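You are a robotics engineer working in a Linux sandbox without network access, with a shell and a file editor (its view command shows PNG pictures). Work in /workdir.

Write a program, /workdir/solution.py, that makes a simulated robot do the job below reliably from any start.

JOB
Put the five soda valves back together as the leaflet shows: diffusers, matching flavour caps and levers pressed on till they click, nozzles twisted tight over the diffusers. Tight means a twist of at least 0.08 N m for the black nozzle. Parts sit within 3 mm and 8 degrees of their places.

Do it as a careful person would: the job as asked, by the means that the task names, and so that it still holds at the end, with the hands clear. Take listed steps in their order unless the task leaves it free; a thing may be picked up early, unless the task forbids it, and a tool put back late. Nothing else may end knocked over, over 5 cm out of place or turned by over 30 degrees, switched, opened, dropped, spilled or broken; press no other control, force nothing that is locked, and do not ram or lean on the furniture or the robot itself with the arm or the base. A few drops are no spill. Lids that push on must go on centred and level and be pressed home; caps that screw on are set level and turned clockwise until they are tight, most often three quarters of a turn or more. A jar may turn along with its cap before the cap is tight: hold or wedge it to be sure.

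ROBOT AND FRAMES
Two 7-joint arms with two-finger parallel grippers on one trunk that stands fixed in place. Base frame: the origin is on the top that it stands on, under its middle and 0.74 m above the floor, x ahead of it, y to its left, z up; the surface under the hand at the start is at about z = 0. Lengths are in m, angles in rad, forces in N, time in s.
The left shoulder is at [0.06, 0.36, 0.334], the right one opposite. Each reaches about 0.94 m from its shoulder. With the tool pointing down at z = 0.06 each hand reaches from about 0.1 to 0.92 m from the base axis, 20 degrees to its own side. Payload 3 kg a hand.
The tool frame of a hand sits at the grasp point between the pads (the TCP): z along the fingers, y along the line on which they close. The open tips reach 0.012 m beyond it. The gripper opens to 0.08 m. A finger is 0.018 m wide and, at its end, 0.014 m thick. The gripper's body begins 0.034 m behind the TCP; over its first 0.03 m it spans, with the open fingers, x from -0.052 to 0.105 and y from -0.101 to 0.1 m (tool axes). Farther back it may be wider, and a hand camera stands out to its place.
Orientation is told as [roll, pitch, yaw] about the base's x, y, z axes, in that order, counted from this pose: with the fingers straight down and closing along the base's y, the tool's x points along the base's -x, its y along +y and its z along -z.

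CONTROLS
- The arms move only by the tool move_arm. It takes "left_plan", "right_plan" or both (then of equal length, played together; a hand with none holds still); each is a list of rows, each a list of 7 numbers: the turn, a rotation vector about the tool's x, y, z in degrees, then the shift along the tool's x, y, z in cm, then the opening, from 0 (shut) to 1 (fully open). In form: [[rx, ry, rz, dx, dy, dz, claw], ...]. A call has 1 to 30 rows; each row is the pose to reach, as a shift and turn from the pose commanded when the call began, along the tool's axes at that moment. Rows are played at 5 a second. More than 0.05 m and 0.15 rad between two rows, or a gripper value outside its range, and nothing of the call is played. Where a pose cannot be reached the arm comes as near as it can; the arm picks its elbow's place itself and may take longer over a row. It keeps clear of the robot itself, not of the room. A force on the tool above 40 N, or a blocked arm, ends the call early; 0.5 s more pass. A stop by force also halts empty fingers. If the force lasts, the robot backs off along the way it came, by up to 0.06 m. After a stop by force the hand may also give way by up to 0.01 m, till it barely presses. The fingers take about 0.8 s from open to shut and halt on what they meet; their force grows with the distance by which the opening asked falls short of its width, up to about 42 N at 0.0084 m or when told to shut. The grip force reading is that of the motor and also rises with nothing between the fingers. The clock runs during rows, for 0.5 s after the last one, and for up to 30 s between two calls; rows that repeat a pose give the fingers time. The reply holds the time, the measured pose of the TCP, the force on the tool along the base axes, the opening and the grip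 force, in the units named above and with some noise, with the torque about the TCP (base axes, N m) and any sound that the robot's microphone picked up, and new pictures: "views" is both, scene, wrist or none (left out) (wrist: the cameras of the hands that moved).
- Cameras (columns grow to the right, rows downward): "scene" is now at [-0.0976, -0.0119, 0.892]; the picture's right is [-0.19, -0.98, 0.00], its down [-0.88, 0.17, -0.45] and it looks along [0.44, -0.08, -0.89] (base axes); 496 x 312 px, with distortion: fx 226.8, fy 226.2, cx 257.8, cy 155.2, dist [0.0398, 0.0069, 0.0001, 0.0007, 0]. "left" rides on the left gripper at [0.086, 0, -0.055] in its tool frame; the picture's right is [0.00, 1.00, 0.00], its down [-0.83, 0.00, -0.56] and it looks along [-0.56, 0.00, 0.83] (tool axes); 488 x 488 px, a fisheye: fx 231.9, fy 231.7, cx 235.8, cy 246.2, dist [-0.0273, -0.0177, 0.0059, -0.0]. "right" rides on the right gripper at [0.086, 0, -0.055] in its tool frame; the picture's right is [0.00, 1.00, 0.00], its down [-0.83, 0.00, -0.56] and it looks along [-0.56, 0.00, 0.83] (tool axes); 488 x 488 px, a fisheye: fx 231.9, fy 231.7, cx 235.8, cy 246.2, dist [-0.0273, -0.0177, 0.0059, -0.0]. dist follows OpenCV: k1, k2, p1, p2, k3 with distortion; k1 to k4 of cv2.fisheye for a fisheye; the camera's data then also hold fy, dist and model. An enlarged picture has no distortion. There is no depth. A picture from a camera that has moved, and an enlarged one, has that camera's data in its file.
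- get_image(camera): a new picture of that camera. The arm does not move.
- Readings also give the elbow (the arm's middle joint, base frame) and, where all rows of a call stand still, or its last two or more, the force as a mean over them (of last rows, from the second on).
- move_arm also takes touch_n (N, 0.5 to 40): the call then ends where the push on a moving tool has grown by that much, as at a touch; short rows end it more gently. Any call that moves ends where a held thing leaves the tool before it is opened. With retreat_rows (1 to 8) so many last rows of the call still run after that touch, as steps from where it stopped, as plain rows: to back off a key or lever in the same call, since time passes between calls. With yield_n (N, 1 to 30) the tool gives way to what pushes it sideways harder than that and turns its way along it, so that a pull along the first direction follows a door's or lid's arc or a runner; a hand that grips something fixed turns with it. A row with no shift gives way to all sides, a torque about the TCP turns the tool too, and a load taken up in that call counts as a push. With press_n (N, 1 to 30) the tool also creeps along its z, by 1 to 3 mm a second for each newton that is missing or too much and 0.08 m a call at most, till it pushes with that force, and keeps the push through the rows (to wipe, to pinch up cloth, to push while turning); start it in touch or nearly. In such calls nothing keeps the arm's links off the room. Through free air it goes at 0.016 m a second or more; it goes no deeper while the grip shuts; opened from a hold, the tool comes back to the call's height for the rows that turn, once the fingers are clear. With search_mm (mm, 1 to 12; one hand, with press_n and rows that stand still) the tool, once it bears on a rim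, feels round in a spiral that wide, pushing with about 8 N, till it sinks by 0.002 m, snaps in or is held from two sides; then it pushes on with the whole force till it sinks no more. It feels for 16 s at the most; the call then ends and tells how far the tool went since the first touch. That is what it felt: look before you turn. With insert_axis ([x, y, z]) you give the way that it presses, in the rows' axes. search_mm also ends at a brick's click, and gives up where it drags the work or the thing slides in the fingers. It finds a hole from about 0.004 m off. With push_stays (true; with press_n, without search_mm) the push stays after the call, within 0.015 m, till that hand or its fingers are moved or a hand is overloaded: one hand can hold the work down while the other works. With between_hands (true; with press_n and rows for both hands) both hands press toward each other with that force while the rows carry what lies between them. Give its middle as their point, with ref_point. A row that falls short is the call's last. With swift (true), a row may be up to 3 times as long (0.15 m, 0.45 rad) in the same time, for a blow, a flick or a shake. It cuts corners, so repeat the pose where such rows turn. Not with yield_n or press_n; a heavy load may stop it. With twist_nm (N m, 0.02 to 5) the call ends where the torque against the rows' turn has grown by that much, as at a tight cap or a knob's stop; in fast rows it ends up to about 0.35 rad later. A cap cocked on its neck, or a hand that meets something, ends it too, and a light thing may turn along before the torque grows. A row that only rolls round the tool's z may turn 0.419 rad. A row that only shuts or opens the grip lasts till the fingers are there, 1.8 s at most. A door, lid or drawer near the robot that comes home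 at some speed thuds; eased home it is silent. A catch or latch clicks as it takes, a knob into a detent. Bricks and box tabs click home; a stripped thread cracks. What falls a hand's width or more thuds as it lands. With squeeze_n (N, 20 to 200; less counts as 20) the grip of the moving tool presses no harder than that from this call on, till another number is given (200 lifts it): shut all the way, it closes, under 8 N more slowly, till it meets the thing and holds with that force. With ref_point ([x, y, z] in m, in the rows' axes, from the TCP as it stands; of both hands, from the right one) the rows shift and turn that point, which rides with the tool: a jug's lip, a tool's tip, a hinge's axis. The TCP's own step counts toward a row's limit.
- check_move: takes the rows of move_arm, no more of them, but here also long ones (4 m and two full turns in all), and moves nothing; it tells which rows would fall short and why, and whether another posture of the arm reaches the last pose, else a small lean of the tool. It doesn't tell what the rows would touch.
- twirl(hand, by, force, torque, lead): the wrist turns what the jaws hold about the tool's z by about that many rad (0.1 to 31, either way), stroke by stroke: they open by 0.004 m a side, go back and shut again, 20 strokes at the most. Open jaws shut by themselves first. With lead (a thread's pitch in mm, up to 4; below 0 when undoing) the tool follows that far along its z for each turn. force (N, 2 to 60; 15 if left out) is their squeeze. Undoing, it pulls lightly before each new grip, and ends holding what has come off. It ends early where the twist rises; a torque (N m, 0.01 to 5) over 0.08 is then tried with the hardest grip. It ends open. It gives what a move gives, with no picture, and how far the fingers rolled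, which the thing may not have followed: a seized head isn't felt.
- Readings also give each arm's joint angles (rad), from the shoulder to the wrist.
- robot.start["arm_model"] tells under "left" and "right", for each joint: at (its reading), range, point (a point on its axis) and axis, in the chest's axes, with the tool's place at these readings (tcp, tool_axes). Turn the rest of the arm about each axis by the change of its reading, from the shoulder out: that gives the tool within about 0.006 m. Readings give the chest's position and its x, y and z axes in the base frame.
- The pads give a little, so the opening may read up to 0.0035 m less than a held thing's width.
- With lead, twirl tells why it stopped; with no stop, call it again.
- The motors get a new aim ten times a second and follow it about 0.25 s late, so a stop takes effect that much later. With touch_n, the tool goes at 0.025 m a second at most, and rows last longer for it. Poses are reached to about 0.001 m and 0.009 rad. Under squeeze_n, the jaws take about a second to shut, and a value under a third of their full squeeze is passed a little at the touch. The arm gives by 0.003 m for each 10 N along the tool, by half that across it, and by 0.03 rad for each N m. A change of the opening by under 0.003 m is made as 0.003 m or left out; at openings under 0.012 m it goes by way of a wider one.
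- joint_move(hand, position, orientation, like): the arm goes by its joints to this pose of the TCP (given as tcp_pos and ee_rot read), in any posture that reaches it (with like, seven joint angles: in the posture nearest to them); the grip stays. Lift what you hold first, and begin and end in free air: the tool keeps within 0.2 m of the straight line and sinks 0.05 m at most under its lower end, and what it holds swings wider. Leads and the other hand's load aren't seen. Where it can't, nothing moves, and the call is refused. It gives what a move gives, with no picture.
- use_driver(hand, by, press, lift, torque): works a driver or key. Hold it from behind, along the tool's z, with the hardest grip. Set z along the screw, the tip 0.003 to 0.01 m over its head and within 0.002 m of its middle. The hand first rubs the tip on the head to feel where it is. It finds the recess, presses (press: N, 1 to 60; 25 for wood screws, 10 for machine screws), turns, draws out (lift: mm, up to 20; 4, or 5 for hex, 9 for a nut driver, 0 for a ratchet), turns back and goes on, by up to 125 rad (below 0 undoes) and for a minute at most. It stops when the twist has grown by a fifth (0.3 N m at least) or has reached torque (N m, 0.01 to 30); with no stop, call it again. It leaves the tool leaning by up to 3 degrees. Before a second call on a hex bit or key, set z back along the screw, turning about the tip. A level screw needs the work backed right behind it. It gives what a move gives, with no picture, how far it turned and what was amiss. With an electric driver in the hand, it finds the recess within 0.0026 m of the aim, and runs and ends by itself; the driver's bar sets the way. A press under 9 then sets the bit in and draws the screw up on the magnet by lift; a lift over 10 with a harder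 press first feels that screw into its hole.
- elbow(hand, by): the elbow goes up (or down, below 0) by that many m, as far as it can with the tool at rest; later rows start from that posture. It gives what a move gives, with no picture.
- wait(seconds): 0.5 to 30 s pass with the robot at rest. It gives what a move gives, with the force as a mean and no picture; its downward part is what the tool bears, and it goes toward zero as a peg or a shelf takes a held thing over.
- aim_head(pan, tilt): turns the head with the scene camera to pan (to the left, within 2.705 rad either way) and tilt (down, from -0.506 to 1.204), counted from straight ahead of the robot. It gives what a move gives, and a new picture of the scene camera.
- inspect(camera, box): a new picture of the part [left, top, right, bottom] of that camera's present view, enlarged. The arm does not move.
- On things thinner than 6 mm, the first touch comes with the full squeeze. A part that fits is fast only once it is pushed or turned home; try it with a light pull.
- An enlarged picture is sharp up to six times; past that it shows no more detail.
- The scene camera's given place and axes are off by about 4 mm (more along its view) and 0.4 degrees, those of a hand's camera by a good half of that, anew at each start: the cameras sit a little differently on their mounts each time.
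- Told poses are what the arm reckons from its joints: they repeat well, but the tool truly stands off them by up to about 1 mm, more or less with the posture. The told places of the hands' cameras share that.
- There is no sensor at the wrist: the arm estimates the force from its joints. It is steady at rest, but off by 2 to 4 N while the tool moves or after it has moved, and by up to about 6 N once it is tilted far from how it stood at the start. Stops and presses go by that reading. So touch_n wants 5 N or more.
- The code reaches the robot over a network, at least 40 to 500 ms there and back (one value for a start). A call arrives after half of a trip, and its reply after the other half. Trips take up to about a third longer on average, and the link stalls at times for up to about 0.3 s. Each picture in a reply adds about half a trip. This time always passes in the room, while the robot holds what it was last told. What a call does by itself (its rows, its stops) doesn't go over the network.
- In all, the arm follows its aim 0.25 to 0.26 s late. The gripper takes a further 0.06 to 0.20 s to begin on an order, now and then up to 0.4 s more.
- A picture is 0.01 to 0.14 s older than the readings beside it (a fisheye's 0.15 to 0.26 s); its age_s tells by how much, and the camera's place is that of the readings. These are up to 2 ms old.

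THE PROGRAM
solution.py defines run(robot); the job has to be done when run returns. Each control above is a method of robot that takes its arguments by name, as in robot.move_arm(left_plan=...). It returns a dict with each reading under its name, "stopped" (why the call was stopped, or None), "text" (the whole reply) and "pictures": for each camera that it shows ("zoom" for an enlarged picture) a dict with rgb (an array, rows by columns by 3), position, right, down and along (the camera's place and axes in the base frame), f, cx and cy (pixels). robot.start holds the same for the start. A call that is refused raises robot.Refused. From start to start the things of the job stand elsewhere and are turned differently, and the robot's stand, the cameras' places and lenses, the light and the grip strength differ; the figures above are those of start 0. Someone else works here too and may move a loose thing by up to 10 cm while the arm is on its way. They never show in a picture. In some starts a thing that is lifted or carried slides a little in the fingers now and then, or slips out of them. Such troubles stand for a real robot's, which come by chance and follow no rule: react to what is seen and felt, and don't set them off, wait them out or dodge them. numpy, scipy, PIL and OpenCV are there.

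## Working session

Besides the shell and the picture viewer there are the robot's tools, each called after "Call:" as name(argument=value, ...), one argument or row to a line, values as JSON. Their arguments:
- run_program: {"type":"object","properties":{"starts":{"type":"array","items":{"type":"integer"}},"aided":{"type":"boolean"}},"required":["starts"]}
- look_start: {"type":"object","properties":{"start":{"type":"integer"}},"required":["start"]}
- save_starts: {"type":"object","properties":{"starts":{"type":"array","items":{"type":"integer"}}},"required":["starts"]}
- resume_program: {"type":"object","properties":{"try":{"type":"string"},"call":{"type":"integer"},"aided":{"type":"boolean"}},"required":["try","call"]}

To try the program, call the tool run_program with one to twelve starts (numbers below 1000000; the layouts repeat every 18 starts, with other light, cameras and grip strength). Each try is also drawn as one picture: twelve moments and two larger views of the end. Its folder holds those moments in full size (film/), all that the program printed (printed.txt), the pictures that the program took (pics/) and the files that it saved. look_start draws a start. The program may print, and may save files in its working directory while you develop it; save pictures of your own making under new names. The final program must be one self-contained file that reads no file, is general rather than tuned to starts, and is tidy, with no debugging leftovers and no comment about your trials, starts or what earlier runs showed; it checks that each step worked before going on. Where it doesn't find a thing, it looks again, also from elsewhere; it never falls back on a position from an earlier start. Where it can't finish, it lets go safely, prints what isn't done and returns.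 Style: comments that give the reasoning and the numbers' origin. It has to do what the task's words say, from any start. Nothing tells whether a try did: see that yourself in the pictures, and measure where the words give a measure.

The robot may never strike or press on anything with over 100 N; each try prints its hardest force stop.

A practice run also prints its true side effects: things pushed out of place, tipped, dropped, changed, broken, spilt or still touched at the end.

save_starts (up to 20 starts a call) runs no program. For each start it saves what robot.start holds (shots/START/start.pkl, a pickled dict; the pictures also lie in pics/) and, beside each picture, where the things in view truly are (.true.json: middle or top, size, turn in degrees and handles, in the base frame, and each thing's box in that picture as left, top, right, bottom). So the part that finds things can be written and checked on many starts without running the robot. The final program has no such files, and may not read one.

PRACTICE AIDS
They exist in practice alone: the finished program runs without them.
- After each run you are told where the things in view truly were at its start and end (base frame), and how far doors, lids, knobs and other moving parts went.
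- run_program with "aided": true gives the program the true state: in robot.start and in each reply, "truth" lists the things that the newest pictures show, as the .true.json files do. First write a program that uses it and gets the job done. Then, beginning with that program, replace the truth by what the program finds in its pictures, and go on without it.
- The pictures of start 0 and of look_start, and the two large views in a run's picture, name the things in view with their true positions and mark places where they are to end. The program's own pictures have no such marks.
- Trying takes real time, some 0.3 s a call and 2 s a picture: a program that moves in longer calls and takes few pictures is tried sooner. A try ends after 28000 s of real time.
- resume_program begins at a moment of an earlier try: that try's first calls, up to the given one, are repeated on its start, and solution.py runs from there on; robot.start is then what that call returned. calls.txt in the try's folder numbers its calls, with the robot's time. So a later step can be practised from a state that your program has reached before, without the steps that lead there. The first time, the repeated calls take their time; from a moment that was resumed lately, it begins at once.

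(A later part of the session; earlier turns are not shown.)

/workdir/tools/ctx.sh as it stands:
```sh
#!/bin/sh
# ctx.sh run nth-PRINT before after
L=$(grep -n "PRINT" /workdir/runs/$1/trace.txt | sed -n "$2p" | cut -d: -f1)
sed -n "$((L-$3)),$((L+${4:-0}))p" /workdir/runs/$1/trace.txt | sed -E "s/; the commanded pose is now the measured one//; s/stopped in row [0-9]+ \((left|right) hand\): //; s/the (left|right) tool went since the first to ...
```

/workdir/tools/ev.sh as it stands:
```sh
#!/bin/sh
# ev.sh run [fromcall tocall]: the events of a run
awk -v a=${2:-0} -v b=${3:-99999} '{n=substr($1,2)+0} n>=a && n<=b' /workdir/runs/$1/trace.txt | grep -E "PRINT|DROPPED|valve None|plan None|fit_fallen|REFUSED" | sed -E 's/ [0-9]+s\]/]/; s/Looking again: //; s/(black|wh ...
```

Call:
run_program(
  starts=[50,51,52,53,54,55,56,57],
  aided=true,
)

```text
start 50: the program ran to its end; ended at 2638 s after 1490 calls; force stops 0; side effects: none; picture: runs/030_start50/film.png
truly, at the start (base frame, m): white diffuser middle [0.14, 0.042, 0.011], turned -130.0 degrees; white diffuser middle [0.222, 0.254, 0.011], turned 137.0 degrees; white diffuser middle [0.177, -0.186, 0.011], turned -93.0 degrees; white diffuser middle [0.444, 0.184, 0.011], turned 93.0 degrees; white diffuser middle [0.482, -0.001, 0.011], turned -30.0 degrees; black nozzle middle [0.247, 0.144, 0.022], turned -15.0 degrees; black nozzle middle [0.17, -0.024, 0.022], turned 42.0 degrees; black nozzle middle [0.364, 0.08, 0.022], turned -22.0 degrees; black nozzle middle [0.448, 0.091, 0.022], turned 90.0 degrees; black nozzle middle [0.241, -0.011, 0.022], turned 0.0 degrees; brown flavour cap middle [0.411, -0.44, 0.009], turned 109.0 degrees; orange flavour cap middle [0.206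, -0.329, 0.009], turned 26.0 degrees; blue flavour cap middle [0.551, -0.562, 0.009], turned 43.0 degrees; green flavour cap middle [0.249, -0.67, 0.009], turned -32.0 degrees; red flavour cap middle [0.449, -0.278, 0.009], turned 95.0 degrees; cup lever middle [0.375, -0.505, 0.05], turned -90.0 degrees
truly, at the end (base frame, m): black nozzle middle [0.315, -0.094, 0.072], turned -165.0 degrees; black nozzle middle [0.315, -0.298, 0.072], turned 160.0 degrees; black nozzle middle [0.315, -0.23, 0.072], turned 150.0 degrees; black nozzle middle [0.315, -0.366, 0.072], turned -38.0 degrees; black nozzle middle [0.315, -0.162, 0.072], turned -159.0 degrees; brown flavour cap middle [0.263, -0.094, 0.059], turned -175.0 degrees; orange flavour cap middle [0.263, -0.162, 0.059], turned -163.0 degrees; blue flavour cap middle [0.263, -0.23, 0.059], turned 10.0 degrees; green flavour cap middle [0.263, -0.298, 0.059], turned -32.0 degrees; red flavour cap middle [0.263, -0.366, 0.059], turned -104.0 degrees; cup lever middle [0.367, -0.162, 0.094], turned -90.0 degrees; cup lever middle [0.367, -0.23, 0.094], turned -90.0 degrees; cup lever middle [0.367, -0.298, 0.094], turned -90.0 degrees; cup lever middle [0.367, -0.094, 0.094], turned -90.0 degrees; cup lever middle [0.385, -0.631, 0.029], turned -83.0 degrees
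Looking again: the black nozzle is not where it was
Looking again: the red cap slipped out of the fingers
Looking again: the black lever slipped out of the fingers
Looking again: the black lever does not go back into the rack
Looking again: the black lever is not where it was
Looking again: the black lever is not where it was
Looking again: the black lever is not where it was
Looking again: the black lever is not where it was
Looking again: the black lever is not where it was
Looking again: the black lever is not where it was
Looking again: the left arm does not get there
Looking again: the left arm does not get there
Looking again: the left arm does not get there
Looking again: no lever is in view and in reach
Looking again: no lever is in view and in reach
Looking again: the black lever is not where it was
Looking again: the black lever is not where it was
Looking again: no lever is in view and in reach
Looking again: the black lever is not where it was
Looking again: the black lever is not where it was
Giving up: the black lever is not where it was
Not done: the lever of the red valve.
calls 1489 clock 2638.3 real 3125

start 51: the program ran to its end; ended at 1551 s after 923 calls; force stops 0; side effects: none; picture: runs/030_start51/film.png
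truly, at the start (base frame, m): white diffuser middle [0.322, 0.294, 0.011], turned -69.0 degrees; white diffuser middle [0.52, 0.079, 0.011], turned -146.0 degrees; white diffuser middle [0.184, 0.38, 0.011], turned 42.0 degrees; white diffuser middle [0.41, 0.435, 0.011], turned -112.0 degrees; white diffuser middle [0.179, 0.045, 0.011], turned 152.0 degrees; black nozzle middle [0.136, 0.158, 0.022], turned 25.0 degrees; black nozzle middle [0.575, 0.292, 0.022], turned 20.0 degrees; black nozzle middle [0.233, 0.227, 0.022], turned -8.0 degrees; black nozzle middle [0.488, 0.189, 0.022], turned 125.0 degrees; black nozzle middle [0.486, 0.292, 0.022], turned 16.0 degrees; brown flavour cap middle [0.49, -0.202, 0.009], turned -12.0 degrees; orange flavour cap middle [0.494, 0.016, 0.009], turned -152.0 degrees; blue flavour cap middle [0.562, -0.414, 0.009], turned 117.0 degrees; green flavour cap middle [0.499, -0.463, 0.009], turned -129.0 degrees; red flavour cap middle [0.3, -0.3, 0.009], turned -126.0 degrees; cup lever middle [0.425, -0.305, 0.05], turned -90.0 degrees
truly, at the end (base frame, m): white diffuser middle [0.365, -0.166, 0.067], turned -69.0 degrees; black nozzle middle [0.365, -0.098, 0.072], turned 47.0 degrees; black nozzle middle [0.365, -0.03, 0.072], turned -85.0 degrees; black nozzle middle [0.365, 0.038, 0.072], turned -131.0 degrees; black nozzle middle [0.365, 0.106, 0.072], turned -24.0 degrees; black nozzle middle [0.365, -0.166, 0.072], turned -90.0 degrees; brown flavour cap middle [0.313, 0.106, 0.059], turned 43.0 degrees; orange flavour cap middle [0.313, 0.038, 0.059], turned 17.0 degrees; blue flavour cap middle [0.313, -0.03, 0.059], turned -13.0 degrees; green flavour cap middle [0.313, -0.098, 0.059], turned 101.0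 degrees; red flavour cap middle [0.313, -0.166, 0.059], turned -141.0 degrees; cup lever middle [0.417, 0.038, 0.094], turned -90.0 degrees; cup lever middle [0.417, -0.03, 0.094], turned -90.0 degrees; cup lever middle [0.417, 0.106, 0.094], turned -90.0 degrees; cup lever middle [0.417, -0.098, 0.094], turned -90.0 degrees; cup lever middle [0.417, -0.166, 0.094], turned 90.0 degrees
Looking again: the white diffuser is not where it was
Looking again: the brown cap slipped out of the fingers
Looking again: the black lever slipped out of the fingers
Looking again: stopped in row 2 (right hand): the force on the tool changed by as much as was asked; the commanded pose now lies on the row's line, as far along as the tool got
calls 923 clock 1550.5 real 1913

start 52: the program ran to its end; ended at 2707 s after 1465 calls; force stops 0; side effects: none; picture: runs/030_start52/film.png
truly, at the start (base frame, m): white diffuser middle [0.312, 0.473, 0.011], turned 157.0 degrees; white diffuser middle [0.194, 0.381, 0.011], turned 122.0 degrees; white diffuser middle [0.255, 0.068, 0.011], turned 123.0 degrees; white diffuser middle [0.362, 0.42, 0.011], turned 25.0 degrees; white diffuser middle [0.512, 0.044, 0.011], turned -158.0 degrees; black nozzle middle [0.428, 0.275, 0.022], turned -57.0 degrees; black nozzle middle [0.293, 0.295, 0.022], turned 93.0 degrees; black nozzle middle [0.47, 0.183, 0.022], turned -39.0 degrees; black nozzle middle [0.269, 0.414, 0.022], turned 179.0 degrees; black nozzle middle [0.173, 0.222, 0.022], turned -66.0 degrees; brown flavour cap middle [0.479, -0.149, 0.009], turned -41.0 degrees; orange flavour cap middle [0.542, -0.291, 0.009], turned 117.0 degrees; blue flavour cap middle [0.559, -0.352, 0.009], turned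 167.0 degrees; green flavour cap middle [0.161, -0.132, 0.009], turned -98.0 degrees; red flavour cap middle [0.462, -0.031, 0.009], turned 147.0 degrees; cup lever middle [0.425, -0.305, 0.05], turned -90.0 degrees
truly, at the end (base frame, m): white diffuser middle [0.365, -0.098, 0.067], turned 157.0 degrees; white diffuser middle [0.365, 0.038, 0.067], turned -73.0 degrees; white diffuser middle [0.365, -0.03, 0.067], turned 123.0 degrees; white diffuser middle [0.365, 0.106, 0.067], turned 56.0 degrees; white diffuser middle [0.365, -0.166, 0.067], turned -139.0 degrees; black nozzle middle [0.365, 0.106, 0.072], turned 172.0 degrees; black nozzle middle [0.365, -0.166, 0.072], turned -27.0 degrees; black nozzle middle [0.365, -0.03, 0.072], turned 176.0 degrees; black nozzle middle [0.365, -0.098, 0.072], turned -1.0 degrees; black nozzle middle [0.365, 0.038, 0.072], turned 79.0 degrees; brown flavour cap middle [0.313, 0.106, 0.059], turned 134.0 degrees; orange flavour cap middle [0.313, 0.038, 0.059], turned 127.0 degrees; blue flavour cap middle [0.313, -0.03, 0.059], turned -32.0 degrees; green flavour cap middle [0.313, -0.098, 0.059], turned -100.0 degrees; red flavour cap middle [0.313, -0.166, 0.059], turned -31.0 degrees; cup lever middle [0.417, -0.098, 0.094], turned -90.0 degrees
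Looking again: the right arm does not get there
Looking again: the orange cap slipped out of the fingers
Looking again: the fingers missed the orange cap
Looking again: the black lever slipped out of the fingers
Looking again: the black lever slipped out of the fingers
Looking again: no lever is in view and in reach
Looking again: no lever is in view and in reach
Looking again: no lever is in view and in reach
Looking again: no lever is in view and in reach
Looking again: no lever is in view and in reach
Looking again: no lever is in view and in reach
Looking again: no lever is in view and in reach
Looking again: no lever is in view and in reach
Looking again: no lever is in view and in reach
Looking again: no lever is in view and in reach
Looking again: no lever is in view and in reach
Giving up: no lever is in view and in reach
Not done: the lever of the blue valve.
calls 1465 clock 2707.2 real 3351

start 53: the program ran to its end; ended at 1808 s after 1128 calls; force stops 3, the hardest at 40 N; side effects: none; picture: runs/030_start53/film.png
truly, at the start (base frame, m): white diffuser middle [0.531, 0.439, 0.011], turned -53.0 degrees; white diffuser middle [0.473, 0.197, 0.011], turned 98.0 degrees; white diffuser middle [0.349, 0.411, 0.011], turned 148.0 degrees; white diffuser middle [0.208, 0.026, 0.011], turned -41.0 degrees; white diffuser middle [0.472, 0.326, 0.011], turned -103.0 degrees; black nozzle middle [0.271, 0.425, 0.022], turned -60.0 degrees; black nozzle middle [0.44, 0.139, 0.022], turned -100.0 degrees; black nozzle middle [0.266, 0.311, 0.022], turned 176.0 degrees; black nozzle middle [0.389, 0.348, 0.022], turned -170.0 degrees; black nozzle middle [0.375, 0.288, 0.022], turned 57.0 degrees; brown flavour cap middle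 [0.087, -0.058, 0.009], turned 143.0 degrees; orange flavour cap middle [0.379, -0.482, 0.009], turned 146.0 degrees; blue flavour cap middle [0.194, -0.06, 0.009], turned -165.0 degrees; green flavour cap middle [0.282, -0.416, 0.009], turned 177.0 degrees; red flavour cap middle [0.05, -0.213, 0.009], turned 3.0 degrees; cup lever middle [0.375, -0.255, 0.05], turned -90.0 degrees
truly, at the end (base frame, m): black nozzle middle [0.315, -0.048, 0.072], turned 72.0 degrees; black nozzle middle [0.315, 0.02, 0.072], turned 17.0 degrees; black nozzle middle [0.315, 0.088, 0.072], turned 18.0 degrees; black nozzle middle [0.315, 0.156, 0.072], turned -79.0 degrees; black nozzle middle [0.315, -0.116, 0.072], turned 166.0 degrees; brown flavour cap middle [0.263, 0.156, 0.059], turned -43.0 degrees; orange flavour cap middle [0.428, 0.1, 0.012], turned 132.0 degrees; blue flavour cap middle [0.263, 0.02, 0.059], turned -173.0 degrees; green flavour cap middle [0.263, -0.048, 0.059], turned 104.0 degrees; red flavour cap middle [0.263, -0.116, 0.059], turned 133.0 degrees; cup lever middle [0.375, -0.255, 0.05], turned -90.0 degrees; cup lever middle [0.375, -0.315, 0.05], turned -90.0 degrees; cup lever middle [0.375, -0.375, 0.05], turned -90.0 degrees; cup lever middle [0.435, -0.285, 0.05], turned -90.0 degrees; cup lever middle [0.435, -0.345, 0.05], turned -90.0 degrees
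Looking again: the fingers missed the white diffuser
Looking again: the orange cap slipped out of the fingers
Looking again: the green cap slipped out of the fingers
Looking again: no cap is in view and in reach
Looking again: no cap is in view and in reach
Looking again: stopped in row 1 (left hand): the force on the tool changed by as much as was asked; the commanded pose now lies on the row's line, as far along as the tool got
Looking again: stopped in row 1 (left hand): the force on the tool changed by as much as was asked; the commanded pose now lies on the row's line, as far along as the tool got
Looking again: stopped in row 1 (right hand): the force on the tool changed by as much as was asked; the commanded pose now lies on the row's line, as far along as the tool got
Looking again: stopped in row 1 (left hand): the force on the tool passed its limit at 40 N (the readings are from after the stop); the commanded pose is now the measured one
Looking again: stopped in row 1 (left hand): the force on the tool passed its limit at 40 N (the readings are from after the stop); the commanded pose is now the measured one
Looking again: stopped in row 1 (right hand): the force on the tool changed by as much as was asked; the commanded pose now lies on the row's line, as far along as the tool got
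Looking again: no cap is in view and in reach
Looking again: stopped in row 1 (left hand): the force on the tool changed by as much as was asked; the commanded pose now lies on the row's line, as far along as the tool got
Looking again: stopped in row 1 (left hand): the force on the tool changed by as much as was asked; the commanded pose now lies on the row's line, as far along as the tool got
Giving up: stopped in row 1 (left hand): the force on the tool passed its limit at 40 N (the readings are from after the stop); the commanded pose is now the measured one
Not done: the cap of the orange valve.
Not done: the lever of the red valve.
Not done: the lever of the green valve.
Not done: the lever of the blue valve.
Not done: the lever of the orange valve.
Not done: the lever of the brown valve.
calls 1128 clock 1807.5 real 2188

start 54: the program ran to its end; ended at 1869 s after 1141 calls; force stops 3, the hardest at 40 N; side effects: none; picture: runs/030_start54/film.png
truly, at the start (base frame, m): white diffuser middle [0.347, 0.097, 0.011], turned -175.0 degrees; white diffuser middle [0.278, -0.041, 0.011], turned -128.0 degrees; white diffuser middle [0.594, 0.296, 0.011], turned 70.0 degrees; white diffuser middle [0.493, -0.026, 0.011], turned 111.0 degrees; white diffuser middle [0.472, 0.039, 0.011], turned -174.0 degrees; black nozzle middle [0.39, 0.275, 0.022], turned -32.0 degrees; black nozzle middle [0.264, 0.014, 0.022], turned -69.0 degrees; black nozzle middle [0.32, 0.166, 0.022], turned -40.0 degrees; black nozzle middle [0.17, 0.027, 0.022], turned 72.0 degrees; black nozzle middle [0.484, -0.176, 0.022], turned 136.0 degrees; brown flavour cap middle [0.272, -0.472, 0.009], turned -142.0 degrees; orange flavour cap middle [0.512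, -0.323, 0.009], turned 150.0 degrees; blue flavour cap middle [0.342, -0.353, 0.009], turned -178.0 degrees; green flavour cap middle [0.247, -0.219, 0.009], turned 23.0 degrees; red flavour cap middle [0.365, -0.476, 0.009], turned 130.0 degrees; cup lever middle [0.425, -0.405, 0.05], turned -90.0 degrees
truly, at the end (base frame, m): white diffuser middle [0.365, -0.266, 0.067], turned -83.0 degrees; white diffuser middle [0.365, -0.198, 0.067], turned -119.0 degrees; white diffuser middle [0.365, 0.006, 0.067], turned 70.0 degrees; white diffuser middle [0.365, -0.062, 0.067], turned 111.0 degrees; white diffuser middle [0.365, -0.13, 0.067], turned -171.0 degrees; black nozzle middle [0.365, -0.266, 0.072], turned 169.0 degrees; black nozzle middle [0.663, 0.511, 0.016], turned 90.0 degrees; black nozzle middle [0.365, 0.006, 0.072], turned 111.0 degrees; black nozzle middle [0.365, -0.13, 0.072], turned -83.0 degrees; black nozzle middle [0.365, -0.198, 0.072], turned 19.0 degrees; brown flavour cap middle [0.272, -0.472, 0.009], turned -142.0 degrees; orange flavour cap middle [0.512, -0.323, 0.009], turned 150.0 degrees; blue flavour cap middle [0.342, -0.353, 0.009], turned -178.0 degrees; green flavour cap middle [0.247, -0.219, 0.009], turned 23.0 degrees; red flavour cap middle [0.365, -0.476, 0.009], turned 130.0 degrees; cup lever middle [0.425, -0.405, 0.05], turned -90.0 degrees
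Looking again: the black nozzle slipped out of the fingers
Looking again: the black nozzle slipped out of the fingers
Looking again: the black nozzle is not where it was
Looking again: stopped in row 2 (left hand): the force on the tool changed by as much as was asked; the commanded pose now lies on the row's line, as far along as the tool got
Looking again: the fingers missed the white diffuser
Looking again: the black nozzle is not where it was
Looking again: stopped in row 2 (left hand): the force on the tool passed its limit at 40 N (the readings are from after the stop); the commanded pose is now the measured one
Looking again: the black nozzle is not where it was
Looking again: the black nozzle has slid to the very tips of the fingers
Looking again: the black nozzle is not where it was
Looking again: the black nozzle is not where it was
Looking again: the black nozzle is not where it was
Looking again: no nozzle is in view and in reach
Looking again: no nozzle is in view and in reach
Looking again: no nozzle is in view and in reach
Looking again: no nozzle is in view and in reach
Looking again: no nozzle is in view and in reach
Looking again: no nozzle is in view and in reach
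Looking again: no nozzle is in view and in reach
Looking again: no nozzle is in view and in reach
Looking again: no nozzle is in view and in reach
Looking again: no nozzle is in view and in reach
Looking again: no nozzle is in view and in reach
Giving up: no nozzle is in view and in reach
Not done: the nozzle of the orange valve.
Not done: the cap of the red valve.
Not done: the cap of the green valve.
Not done: the cap of the blue valve.
Not done: the cap of the orange valve.
Not done: the cap of the brown valve.
Not done: the lever of the red valve.
Not done: the lever of the green valve.
Not done: the lever of the blue valve.
Not done: the lever of the orange valve.
Not done: the lever of the brown valve.
calls 1141 clock 1869.1 real 2281

start 55: the program ran to its end; ended at 1360 s after 871 calls; force stops 0; side effects: none; picture: runs/030_start55/film.png
truly, at the start (base frame, m): white diffuser middle [0.568, 0.264, 0.011], turned 174.0 degrees; white diffuser middle [0.5, -0.109, 0.011], turned 43.0 degrees; white diffuser middle [0.558, 0.136, 0.011], turned 57.0 degrees; white diffuser middle [0.278, -0.017, 0.011], turned 146.0 degrees; black nozzle middle [0.507, 0.206, 0.022], turned 32.0 degrees; black nozzle middle [0.274, 0.314, 0.022], turned -63.0 degrees; black nozzle middle [0.392, 0.092, 0.022], turned 75.0 degrees; black nozzle middle [0.609, 0.331, 0.022], turned -108.0 degrees; black nozzle middle [0.137, -0.05, 0.022], turned 38.0 degrees; brown flavour cap middle [0.495, -0.171, 0.009], turned 146.0 degrees; orange flavour cap middle [0.327, -0.453, 0.009], turned -121.0 degrees; blue flavour cap middle [0.271, -0.452, 0.009], turned 57.0 degrees; green flavour cap middle [0.14, -0.149, 0.009], turned -121.0 degrees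; red flavour cap middle [0.249, -0.174, 0.009], turned -78.0 degrees; cup lever middle [0.425, -0.405, 0.05], turned -90.0 degrees; cup lever middle [0.425, -0.465, 0.05], turned -90.0 degrees
truly, at the end (base frame, m): white diffuser middle [0.365, -0.062, 0.067], turned 147.0 degrees; black nozzle middle [0.365, -0.266, 0.072], turned -102.0 degrees; black nozzle middle [0.365, -0.198, 0.072], turned 153.0 degrees; black nozzle middle [0.365, -0.062, 0.072], turned 32.0 degrees; black nozzle middle [0.365, -0.13, 0.072], turned 26.0 degrees; black nozzle middle [0.365, 0.006, 0.072], turned -131.0 degrees; brown flavour cap middle [0.313, 0.006, 0.059], turned -138.0 degrees; orange flavour cap middle [0.313, -0.062, 0.059], turned 49.0 degrees; blue flavour cap middle [0.313, -0.13, 0.059], turned -146.0 degrees; green flavour cap middle [0.313, -0.198, 0.059], turned -141.0 degrees; red flavour cap middle [0.313, -0.266, 0.059], turned -63.0 degrees; cup lever middle [0.417, -0.198, 0.094], turned -89.0 degrees; cup lever middle [0.417, 0.006, 0.094], turned -89.0 degrees; cup lever middle [0.417, -0.266, 0.094], turned -90.0 degrees; cup lever middle [0.417, -0.062, 0.094], turned -90.0 degrees; cup lever middle [0.417, -0.13, 0.094], turned -90.0 degrees
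Looking again: the brown cap slipped out of the fingers
Looking again: the blue cap is not where it was
Looking again: the black lever slipped out of the fingers
calls 871 clock 1359.5 real 1742

start 56: the program ran to its end; ended at 1492 s after 837 calls; force stops 7, the hardest at 75 N; side effects: none; picture: runs/030_start56/film.png
truly, at the start (base frame, m): white diffuser middle [0.506, 0.412, 0.011], turned 57.0 degrees; white diffuser middle [0.21, 0.555, 0.011], turned -111.0 degrees; white diffuser middle [0.186, 0.122, 0.011], turned 153.0 degrees; white diffuser middle [0.221, 0.484, 0.011], turned -46.0 degrees; white diffuser middle [0.562, 0.479, 0.011], turned -135.0 degrees; black nozzle middle [0.525, 0.563, 0.022], turned 44.0 degrees; black nozzle middle [0.445, 0.321, 0.022], turned 105.0 degrees; black nozzle middle [0.166, 0.217, 0.022], turned -142.0 degrees; black nozzle middle [0.382, 0.402, 0.022], turned -19.0 degrees; black nozzle middle [0.416, 0.254, 0.022], turned 29.0 degrees; brown flavour cap middle [0.435, -0.044, 0.009], turned 72.0 degrees; orange flavour cap middle [0.413, -0.349, 0.009], turned -40.0 degrees; blue flavour cap middle [0.125, -0.219, 0.009], turned -131.0 degrees; green flavour cap middle [0.287, -0.234, 0.009], turned -19.0 degrees; red flavour cap middle [0.444, 0.056, 0.009], turned 17.0 degrees; cup lever middle [0.375, -0.155, 0.05], turned -90.0 degrees
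truly, at the end (base frame, m): white diffuser middle [0.315, 0.12, 0.067], turned 67.0 degrees; white diffuser middle [0.315, 0.188, 0.067], turned -130.0 degrees; white diffuser middle [0.315, 0.256, 0.067], turned 152.0 degrees; white diffuser middle [0.315, 0.052, 0.067], turned -76.0 degrees; white diffuser middle [0.315, -0.016, 0.067], turned -95.0 degrees; black nozzle middle [0.315, -0.016, 0.072], turned -166.0 degrees; black nozzle middle [0.315, 0.12, 0.072], turned -117.0 degrees; black nozzle middle [0.315, 0.188, 0.072], turned 41.0 degrees; black nozzle middle [0.315, 0.052, 0.072], turned 71.0 degrees; black nozzle middle [0.315, 0.256, 0.072], turned 163.0 degrees; brown flavour cap middle [0.288, 0.233, 0.059], turned 141.0 degrees; orange flavour cap middle [0.263, 0.188, 0.059], turned -120.0 degrees; blue flavour cap middle [0.263, 0.12, 0.059], turned 31.0 degrees; green flavour cap middle [0.263, 0.052, 0.059], turned -29.0 degrees; red flavour cap middle [0.263, -0.016, 0.059], turned -147.0 degrees; cup lever middle [0.375, -0.155, 0.05], turned -90.0 degrees
Looking again: the brown cap slipped out of the fingers
Looking again: no cap is in view and in reach
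Looking again: stopped (right hand): the force on the tool passed its limit at 40 N (the readings are from after the stop); the commanded pose is now the measured one
Looking again: stopped (right hand): the force on the tool passed its limit at 40 N (the readings are from after the stop); the commanded pose is now the measured one
Looking again: no cap is in view and in reach
Looking again: stopped (right hand): the force on the tool passed its limit at 59 N (the readings are from after the stop); the commanded pose is now the measured one
Looking again: stopped (right hand): the force on the tool passed its limit at 75 N (the readings are from after the stop); the commanded pose is now the measured one
Looking again: no cap is in view and in reach
Looking again: stopped (right hand): the force on the tool passed its limit at 40 N (the readings are from after the stop); the commanded pose is now the measured one
Looking again: stopped (right hand): the force on the tool passed its limit at 40 N (the readings are from after the stop); the commanded pose is now the measured one
Looking again: no cap is in view and in reach
Looking again: no cap is in view and in reach
Giving up: stopped (right hand): the force on the tool passed its limit at 40 N (the readings are from after the stop); the commanded pose is now the measured one
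Not done: the cap of the brown valve.
Not done: the lever of the red valve.
Not done: the lever of the green valve.
Not done: the lever of the blue valve.
Not done: the lever of the orange valve.
Not done: the lever of the brown valve.
calls 837 clock 1492.2 real 1734

start 57: the program ran to its end; ended at 1900 s after 1156 calls; force stops 0; side effects: none; picture: runs/030_start57/film.png
truly, at the start (base frame, m): white diffuser middle [0.09, 0.22, 0.011], turned -10.0 degrees; white diffuser middle [0.441, 0.334, 0.011], turned 175.0 degrees; white diffuser middle [0.241, 0.093, 0.011], turned 118.0 degrees; white diffuser middle [0.205, 0.153, 0.011], turned 30.0 degrees; white diffuser middle [0.235, 0.246, 0.011], turned 46.0 degrees; black nozzle middle [0.314, 0.224, 0.022], turned -159.0 degrees; black nozzle middle [0.4, 0.194, 0.022], turned 144.0 degrees; black nozzle middle [0.448, 0.282, 0.022], turned -2.0 degrees; black nozzle middle [0.472, -0.024, 0.022], turned -30.0 degrees; black nozzle middle [0.221, 0.386, 0.022], turned -161.0 degrees; brown flavour cap middle [0.653, -0.268, 0.009], turned -95.0 degrees; orange flavour cap middle [0.328, -0.313, 0.009], turned -18.0 degrees; blue flavour cap middle [0.521, -0.263, 0.009], turned 27.0 degrees; green flavour cap middle [0.384, -0.402, 0.009], turned -33.0 degrees; red flavour cap middle [0.313, -0.242, 0.009], turned 56.0 degrees; cup lever middle [0.425, -0.305, 0.05], turned -90.0 degrees
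truly, at the end (base frame, m): white diffuser middle [0.365, -0.098, 0.067], turned -150.0 degrees; white diffuser middle [0.365, -0.03, 0.067], turned -106.0 degrees; white diffuser middle [0.365, -0.166, 0.067], turned 141.0 degrees; white diffuser middle [0.365, 0.106, 0.067], turned 39.0 degrees; white diffuser middle [0.365, 0.038, 0.067], turned 25.0 degrees; black nozzle middle [0.365, -0.166, 0.072], turned 33.0 degrees; black nozzle middle [0.365, -0.03, 0.072], turned 10.0 degrees; black nozzle middle [0.365, 0.106, 0.072], turned 129.0 degrees; black nozzle middle [0.365, -0.098, 0.072], turned 91.0 degrees; black nozzle middle [0.365, 0.038, 0.072], turned 41.0 degrees; brown flavour cap middle [0.313, 0.106, 0.059], turned 180.0 degrees; orange flavour cap middle [0.313, 0.038, 0.059], turned 22.0 degrees; blue flavour cap middle [0.313, -0.03, 0.059], turned 178.0 degrees; green flavour cap middle [0.313, -0.098, 0.059], turned -54.0 degrees; red flavour cap middle [0.313, -0.166, 0.059], turned 31.0 degrees; cup lever middle [0.417, -0.166, 0.094], turned -90.0 degrees
Looking again: the red cap slipped out of the fingers
Looking again: the right arm does not get there
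Looking again: the black lever slipped out of the fingers
Looking again: no lever is in view and in reach
Looking again: no lever is in view and in reach
Looking again: the black lever is not where it was
Looking again: no lever is in view and in reach
Looking again: the black lever is not where it was
Looking again: the black lever is not where it was
Looking again: stopped in row 2 (right hand): the force on the tool changed by as much as was asked; the commanded pose now lies on the row's line, as far along as the tool got
Looking again: no lever is in view and in reach
Looking again: no lever is in view and in reach
Looking again: no lever is in view and in reach
Looking again: no lever is in view and in reach
Giving up: no lever is in view and in reach
Not done: the lever of the blue valve.
calls 1156 clock 1899.7 real 2332
```

```bash
cd /workdir; W=170 tools/ev.sh 030_start53 | head -40
```

```text
[123] PRINT the fingers missed the diffuser
[141] fit_fallen diffuser [0.479 0.421 0.011 ] sup 0.92 axis [0. 0. 1.] vs truth [0.6 -0.8 0. ] tilt 0 diffuser
[487] PRINT the orange cap slipped out of the fingers
[506] fit_fallen orange cap [0.429 0.098 0.012 ] sup 0.91 axis [-0.75 -0.66 0. ] vs truth [1. -1.1 -0. ] tilt 90
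[553] DROPPED cap [0.250 -0.069 0.124 ]
[554] PRINT the green cap slipped out of the fingers
[570] fit_fallen green cap [0.258 -0.081 0.058] sup 0.95 axis [0. 0. 1.] vs truth [-0.5 -1.1 -0.5] tilt 0
[661] plan None
[661] PRINT no cap is in view and in reach
[696] plan None
[696] PRINT no cap is in view and in reach
[722] plan orange cap [0.429 0.098] left to [0.591 0.462 0.012 ] grips 1 pitch 0 cost 21.02
[733] PRINT stopped in row 1 (left hand): the force on the tool changed by as much as was asked; the commanded pose now lies on the row's line, as far along as the tool g
[767] plan orange cap [0.429 0.099 ] left to [0.591 0.462 0.012 ] grips 1 pitch 0 cost 21.00
[778] PRINT stopped in row 1 (left hand): the force on the tool changed by as much as was asked; the commanded pose now lies on the row's line, as far along as the tool g
[813] plan orange cap [0.428 0.099] right to [0.591 -0.458 0.012 ] grips 1 pitch 0 cost 21.08
[824] PRINT stopped in row 1 (right hand): the force on the tool changed by as much as was asked; the commanded pose now lies on the row's line, as far along as the tool 
[857] plan orange cap [0.429 0.100] left to [0.591 0.462 0.012 ] grips 1 pitch 0 cost 21.16
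[868] PRINT stopped in row 1 (left hand): the force on the tool passed its limit at 40 N (the readings are from after the stop); the commanded pose is now the measured on
[903] plan orange cap [0.429 0.098] left to [0.591 0.462 0.012 ] grips 1 pitch 0 cost 21.06
[914] PRINT stopped in row 1 (left hand): the force on the tool passed its limit at 40 N (the readings are from after the stop); the commanded pose is now the measured on
[949] plan orange cap [0.429 0.099] right to [0.591 -0.458 0.012 ] grips 1 pitch 0 cost 21.03
[960] PRINT stopped in row 1 (right hand): the force on the tool changed by as much as was asked; the commanded pose now lies on the row's line, as far along as the tool 
[993] plan None
[993] PRINT no cap is in view and in reach
[1021] plan orange cap [0.428 0.100] left to [0.591 0.462 0.012 ] grips 1 pitch 0 cost 20.62
[1032] PRINT stopped in row 1 (left hand): the force on the tool changed by as much as was asked; the commanded pose now lies on the row's line, as far along as the tool 
[1067] plan orange cap [0.429 0.098] left to [0.591 0.462 0.012 ] grips 1 pitch 0 cost 20.30
[1078] PRINT stopped in row 1 (left hand): the force on the tool changed by as much as was asked; the commanded pose now lies on the row's line, as far along as the tool 
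[1111] plan orange cap [0.428 0.099] left to [0.591 0.462 0.012 ] grips 1 pitch 0 cost 20.38
[1122] PRINT Giving up: stopped in row 1 (left hand): the force on the tool passed its limit at 40 N (the readings are from after the stop); the commanded pose is now the
[1128] PRINT Not done: the cap of the orange valve.
[1128] PRINT Not done: the lever of the red valve.
[1128] PRINT Not done: the lever of the green valve.
[1128] PRINT Not done: the lever of the blue valve.
[1128] PRINT Not done: the lever of the orange valve.
[1128] PRINT Not done: the lever of the brown valve.
[1128] PRINT calls 1128 clock 1807.5 real 2188
```

```bash
cd /workdir; W=170 tools/ev.sh 030_start54 | head -44
```

```text
[78] fit_fallen orange cap [0.511 -0.322 0.008] sup 0.97 axis [0. 0. 1.] vs truth [-0.2 0.4 -0.5] tilt 0
[189] plan nozzle [0.266 0.016] right to [0.64 -0.624 0. ] grips 8 pitch 0 cost 1.80
[206] PRINT the nozzle slipped out of the fingers
[246] fit_fallen diffuser [0.279 -0.074 0.011 ] sup 0.85 axis [0. 0. 1.] vs truth [1.4 0.2 0. ] tilt 0 diffuser
[252] fit_fallen nozzle [0.244 -0.037 0.017 ] sup 0.86 axis [-0.17 -0.99 0. ] vs truth [1.1 0.1 -0. ] tilt 90 nozzle
[252] plan nozzle [0.244 -0.037] left to [0.578 0.276 0.017 ] grips 1 pitch 0 cost 15.84
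[267] PRINT the nozzle slipped out of the fingers
[276] plan nozzle [0.652 0.492] left to [0.6 0.276 0. ] grips 1 pitch 56 cost 10.18
[284] fit_fallen nozzle [0.661 0.503 0.017 ] sup 0.32 axis [0.24 0.97 0. ] vs truth [-2. -7.8 1. ] tilt 92 nozzle
[284] PRINT the nozzle is not where it was
[327] PRINT stopped in row 2 (left hand): the force on the tool changed by as much as was asked; the commanded pose now lies on the row's line, as far along as the tool g
[344] fit_fallen orange cap [0.511 -0.322 0.008] sup 0.97 axis [0. 0. 1.] vs truth [-0.2 0.6 -0.5] tilt 0
[344] plan nozzle [0.654 0.492] left to [0.6 0.276 0. ] grips 1 pitch 56 cost 10.18
[356] fit_fallen nozzle [0.663 0.497 0.021] sup 0.53 axis [0. 0. -1.] vs truth [0.2 -13.2 5.5] tilt 92 nozzle
[369] PRINT the fingers missed the diffuser
[380] plan nozzle [0.652 0.492] left to [0.6 0.276 0. ] grips 1 pitch 56 cost 10.18
[388] fit_fallen nozzle [0.662 0.503 0.017 ] sup 0.29 axis [-0.38 -0.92 0. ] vs truth [-0.8 -7.5 1. ] tilt 92 nozzle
[388] PRINT the nozzle is not where it was
[432] PRINT stopped in row 2 (left hand): the force on the tool passed its limit at 40 N (the readings are from after the stop); the commanded pose is now the measured on
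[443] plan nozzle [0.654 0.492] left to [0.6 0.276 0. ] grips 1 pitch 56 cost 10.18
[451] fit_fallen nozzle [0.661 0.503 0.017 ] sup 0.31 axis [0.2 0.98 0. ] vs truth [-1.5 -7.8 1. ] tilt 92 nozzle
[451] PRINT the nozzle is not where it was
[616] PRINT the nozzle has slid to the very tips of the fingers
[641] plan nozzle [0.652 0.492] left to [0.26 0.216 0. ] grips 1 pitch 56 cost 10.08
[649] fit_fallen nozzle [0.661 0.503 0.017 ] sup 0.34 axis [0.25 0.97 0. ] vs truth [-1.8 -7.7 1. ] tilt 92 nozzle
[649] PRINT the nozzle is not where it was
[689] fit_fallen nozzle [0.609 0.266 0.017 ] sup 0.20 axis [-0.26 -0.97 0. ] vs truth [30.3 70.4 -5. ] tilt 0 nozzle
[689] PRINT the nozzle is not where it was
[706] fit_fallen nozzle [0.579 0.196 0.021] sup 0.94 axis [0. 0. 1.] vs truth [0.5 0.2 -0.5] tilt 0 nozzle
[706] plan nozzle [0.652 0.492] left to [0.26 0.216 0. ] grips 1 pitch 56 cost 10.08
[714] fit_fallen nozzle [0.662 0.503 0.017 ] sup 0.29 axis [-0.39 -0.92 0. ] vs truth [-0.8 -7.4 1. ] tilt 92 nozzle
[714] PRINT the nozzle is not where it was
[824] plan None
[824] PRINT no nozzle is in view and in reach
[860] plan None
[860] PRINT no nozzle is in view and in reach
[892] fit_fallen orange cap [0.512 -0.322 0.008] sup 0.93 axis [0. 0. 1.] vs truth [0.2 1. -0.5] tilt 0
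[892] plan None
[892] PRINT no nozzle is in view and in reach
[924] plan None
[924] PRINT no nozzle is in view and in reach
[952] plan None
[952] PRINT no nozzle is in view and in reach
[978] plan None
```

```bash
cd /workdir; cat tools/tr.sh; tools/tr.sh 030_start53 478 487 | cut -c1-180; echo; tools/tr.sh 030_start53 729 734 | cut -c1-180; echo;  tools/tr.sh 030_start54 197 207 | cut -c1-180; echo; tools/tr.sh 030_start54 260 268 | cut -c1-180;  echo; tools/tr.sh 030_start54 318 328 | cut -c1-180
```

```text
#!/bin/sh
# tr.sh run from to
awk -v a=$2 -v b=$3 '{n=substr($1,2)+0} n>=a && n<=b' /workdir/runs/$1/trace.txt | sed -E "s/; the commanded pose is now the measured one//; s/stopped in row [0-9]+ \((left|right) hand\): //; s/the (left|right) tool went since the first touch/went/; s/, or is held from two sides//; s/ el [0-9.]+//; s/   +/ /g; s/, / /g" | cut -c1-${W:-260}
[479 864s] fit_resting orange cap [ 0.3785 -0.4813  0.0085] sup 0.82 moved [ 0.5 -1.3  0. ] axis [0. 0. 1.] vs truth [-0.5  0.7 -0.5] tilt 0 orange flavour cap 0.2s
[481 865s] . move_ r  [0.3782 -0.4813 0.045] [0.002 0.0 0.878] [-0.9 1.5 -0.5] 0.034 j3 -0.017  
[482 867s] . move_ r {'touch_n': 12} [0.3792 -0.4813 0.0145] [0.001 0.0 0.869] [0.1 1.7 -0.7] 0.034 j3 0.003  
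[483 868s] . move_ r  [0.3792 -0.4813 0.0144] [0.001 0.0 0.869] [0.2 1.6 -0.7] 0.0232 j3 0.003  
[484 870s] . move_ r  [0.3786 -0.481 0.0798] [-0.002 -0.002 0.869] [0.2 0.8 -0.8] 0.0232 j3 -0.04  
[485 872s] . joint r  [0.3786 -0.481 0.1303] [-0.002 -0.002 0.869] [-0.4 0.2 -0.5] 0.0232 j3 -0.047  
[486 874s] . joint r  [0.4472 -0.1996 0.1345] [-0.002 0.0 0.434] [-0.1 0.7 0.4] 0.0232 j3 0.204  
[487 875s] . joint r  [0.4379 -0.156 0.134] [0.003 0.0 0.368] [0.1 0.4 -1.8] 0.0 j3 0.253 ['heard: thud' 'stopped (right hand): the held thing left the tool'] 
[487 875s] PRINT Looking again: the orange cap slipped out of the fingers

[730 1252s] fit_resting orange cap [0.4291 0.099  0.012 ] sup 0.87 moved [0.1 0.1 0. ] axis [-0.75 -0.66  0.  ] vs truth [ 1.1 -1.  -0. ] tilt 90 orange flavour cap 0.9s
[732 1254s] . move_ l  [0.4242 0.0945 0.0441] [0.002 0.002 -2.415] [0.8 0.8 -1.3] 0.0342 j3 0.028  
[733 1255s] . move_ l {'touch_n': 12} [0.4247 0.0944 0.0322] [-0.002 0.002 -2.416] [2.2 2.4 -1.6] 0.0342 j3 0.026 ["the force on the tool changed by as much as was asked; the comma
[733 1255s] PRINT Looking again: the force on the tool changed by as much as was asked; the commanded pose now lies on the row's line as far along as the tool got
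[734 1258s] . move_ l {'touch_n': 12} [0.4237 0.0954 0.0969] [0.002 0.002 -2.416] [1.5 1.8 -2.4] 0.0342 j3 0.059  

[197 309s] . joint r  [0.2664 0.0161 0.1297] [-0.002 0.002 -0.002] [2.0 0.2 0.8] 0.044 j3 -0.002  
[198 310s] . joint r  [0.2659 0.016 0.0829] [-0.002 0.004 -0.002] [0.7 0.1 0.8] 0.044 j3 0.005  
[201 311s] fit_resting black nozzle [0.264  0.0145 0.0215] sup 0.91 moved [-2.  -1.5  0. ] axis [0. 0. 1.] vs truth [-0. 0.5 -0.5] tilt 0 black nozzle 0.2s
[203 313s] . move_ r  [0.2643 0.0148 0.0475] [0.0 -0.007 0.0] [0.8 -1.2 0.5] 0.044 j3 -0.007  
[204 315s] . move_ r {'touch_n': 12} [0.2643 0.0144 0.0184] [-0.002 0.002 -0.002] [0.5 -0.3 0.9] 0.044 j3 0.007  
[205 317s] . move_ r  [0.2643 0.0144 0.0185] [-0.002 0.002 -0.002] [0.4 -0.2 1.0] 0.0329 j3 0.007  
[206 318s] . move_ r  [0.2638 0.0135 0.0833] [-0.002 0.003 -0.002] [0.2 -0.5 -0.2] 0.0 j3 0.016 ['the held thing left the tool'] 
[206 318s] PRINT Looking again: the black nozzle slipped out of the fingers
[207 322s] . move_ r {'touch_n': 12} [0.2638 0.0131 0.1488] [-0.002 0.003 -0.002] [1.0 -1.3 0.2] 0.0 j3 0.026  

[261 424s] . move_ l  [0.2443 -0.0348 0.0554] [0.0 -0.005 -0.162] [1.2 1.9 0.0] 0.0596 j3 0.024  
[262 426s] . move_ l {'touch_n': 12} [0.2442 -0.0337 0.0254] [0.0 0.002 -0.162] [0.7 1.2 0.0] 0.0596 j3 0.026  
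[263 428s] . move_ l  [0.2445 -0.0339 0.0252] [0.0 0.002 -0.162] [0.9 1.0 0.1] 0.0425 j3 0.026  
[264 429s] . move_ l  [0.2447 -0.0341 0.0899] [0.0 0.002 -0.162] [0.4 0.4 -1.5] 0.0425 j3 0.051  
[265 430s] . joint l  [0.2452 -0.0339 0.1299] [0.0 0.002 -0.162] [0.4 0.2 -1.1] 0.0425 j3 0.063  
[266 433s] . joint l  [0.4392 0.0602 0.131] [0.0 0.003 -0.082] [1.9 1.6 -1.4] 0.0425 j3 0.017  
[267 434s] . joint l  [0.5603 0.2163 0.1303] [-0.009 0.004 -0.01] [0.9 1.4 0.1] 0.0 j3 0.012 ['stopped (left hand): the held thing left the tool'] 
[267 434s] PRINT Looking again: the black nozzle slipped out of the fingers
[268 438s] . move_ l {'touch_n': 12} [0.5605 0.2143 0.1958] [-0.007 0.004 -0.012] [2.4 -0.4 -0.8] 0.0 j3 0.014  

[318 527s] . joint l  [0.4505 0.2306 0.4641] [0.196 0.173 0.098] [-0.4 1.3 -1.5] 0.0278 j3 0.017  
[319 529s] . joint l  [0.4387 0.0487 0.2888] [0.183 -0.064 0.066] [2.1 0.9 0.1] 0.0278 j3 0.052  
[320 530s] . joint l  [0.2771 -0.0739 0.1295] [0.0 -0.143 0.0] [2.0 -0.4 -0.5] 0.0278 j3 0.049  
[321 532s] . joint l  [0.2777 -0.0744 0.0801] [0.0 -0.142 0.0] [0.6 0.6 2.2] 0.0278 j3 0.01  
[324 533s] fit_resting white diffuser [ 0.2791 -0.0748  0.011 ] sup 0.85 moved [-2.9 -0.8  0. ] axis [0. 0. 1.] vs truth [1.1 0.2 0. ] tilt 0 white diffuser 0.1s
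[326 534s] . move_ l  [0.2787 -0.0743 0.0456] [0.0 -0.142 0.0] [1.1 0.3 1.0] 0.0278 j3 -0.03  
[327 536s] . move_ l {'touch_n': 12} [0.2793 -0.0747 0.0192] [0.0 -0.133 0.0] [0.5 0.2 2.1] 0.0278 j3 -0.051 ["the force on the tool changed by as much as was asked; the commanded 
[327 536s] PRINT Looking again: the force on the tool changed by as much as was asked; the commanded pose now lies on the row's line as far along as the tool got
[328 540s] . move_ l {'touch_n': 12} [0.275 -0.0744 0.0839] [-0.002 -0.133 0.0] [0.7 0.4 -1.4] 0.0278 j3 0.03  
```

```bash
cd /workdir; W=150 tools/ev.sh 030_start56 | head -12; tools/ctx.sh 030_start56 3 7 1 | cut -c1-170; echo; for r in runs/02[5-9]_* runs/030_*; do [ -f $r/trace.txt ] && awk -v r=$r '/DROPPED/{d=NR} /PRINT.*slipped out/{if(NR-d>4||!d) {n++; s=s" "$7$8}} /slid to/{s=s" (slid)"} END{if(s) print r,s}' $r/trace.txt; done; ls -d runs/02[5-9]_* runs/030_* | wc -l
```

```text
[503] DROPPED cap [0.251 0.236 0.123]
[504] PRINT the brown cap slipped out of the fingers
[591] plan None
[591] PRINT no cap is in view and in reach
[614] PRINT stopped (right hand): the force on the tool passed its limit at 40 N (the readings are from after the stop); the commanded pose is now the
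[633] PRINT stopped (right hand): the force on the tool passed its limit at 40 N (the readings are from after the stop); the commanded pose is now the
[662] plan None
[662] PRINT no cap is in view and in reach
[678] PRINT stopped (right hand): the force on the tool passed its limit at 59 N (the readings are from after the stop); the commanded pose is now the
[697] PRINT stopped (right hand): the force on the tool passed its limit at 75 N (the readings are from after the stop); the commanded pose is now the
[726] plan None
[726] PRINT no cap is in view and in reach
[602 1117s] find_parts [] 2.5s
[602 1117s] find_parts [] 0.3s
[603 1124s] . joint l  [0.2973 0.4121 0.38] [0.003 0.387 0.0] [1.5 0.3 0.2] 0.08 j3 -0.002  
[606 1128s] . joint l  [0.5172 0.3611 0.3798] [0.005 0.389 0.0] [0.4 -0.4 -0.1] 0.08 j3 0.023  
[609 1133s] . joint l  [0.2973 0.0622 0.3798] [0.0 0.384 -0.004] [2.3 1.7 0.4] 0.08 j3 0.03  
[612 1137s] . joint l  [0.3099 0.3605 0.6196] [-0.002 0.379 -0.007] [1.1 0.0 -0.2] 0.08 j3 -0.003  
[614 1140s] . joint r  [0.3232 -0.4495 0.4594] [-0.007 0.386 -0.016] [-1.4 2.9 0.8] 0.08 j3 0.0 ['stopped (right hand): the force on the tool passed its limit at 40 N (th
[614 1140s] PRINT Looking again: stopped (right hand): the force on the tool passed its limit at 40 N (the readings are from after the stop)
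[615 1142s] . joint r  [0.3101 -0.36 0.6204] [-0.005 0.38 0.0] [-1.1 -2.8 -0.5] 0.08 j3 0.003  

runs/028_start29  (slid)
runs/028_start34  blacklever
runs/029_start44  (slid)
runs/029_start46  whitediffuser
runs/029_start49  blacknozzle
runs/030_start52  blacklever
runs/030_start53  orangecap
runs/030_start54  blacknozzle blacknozzle (slid)
38
```

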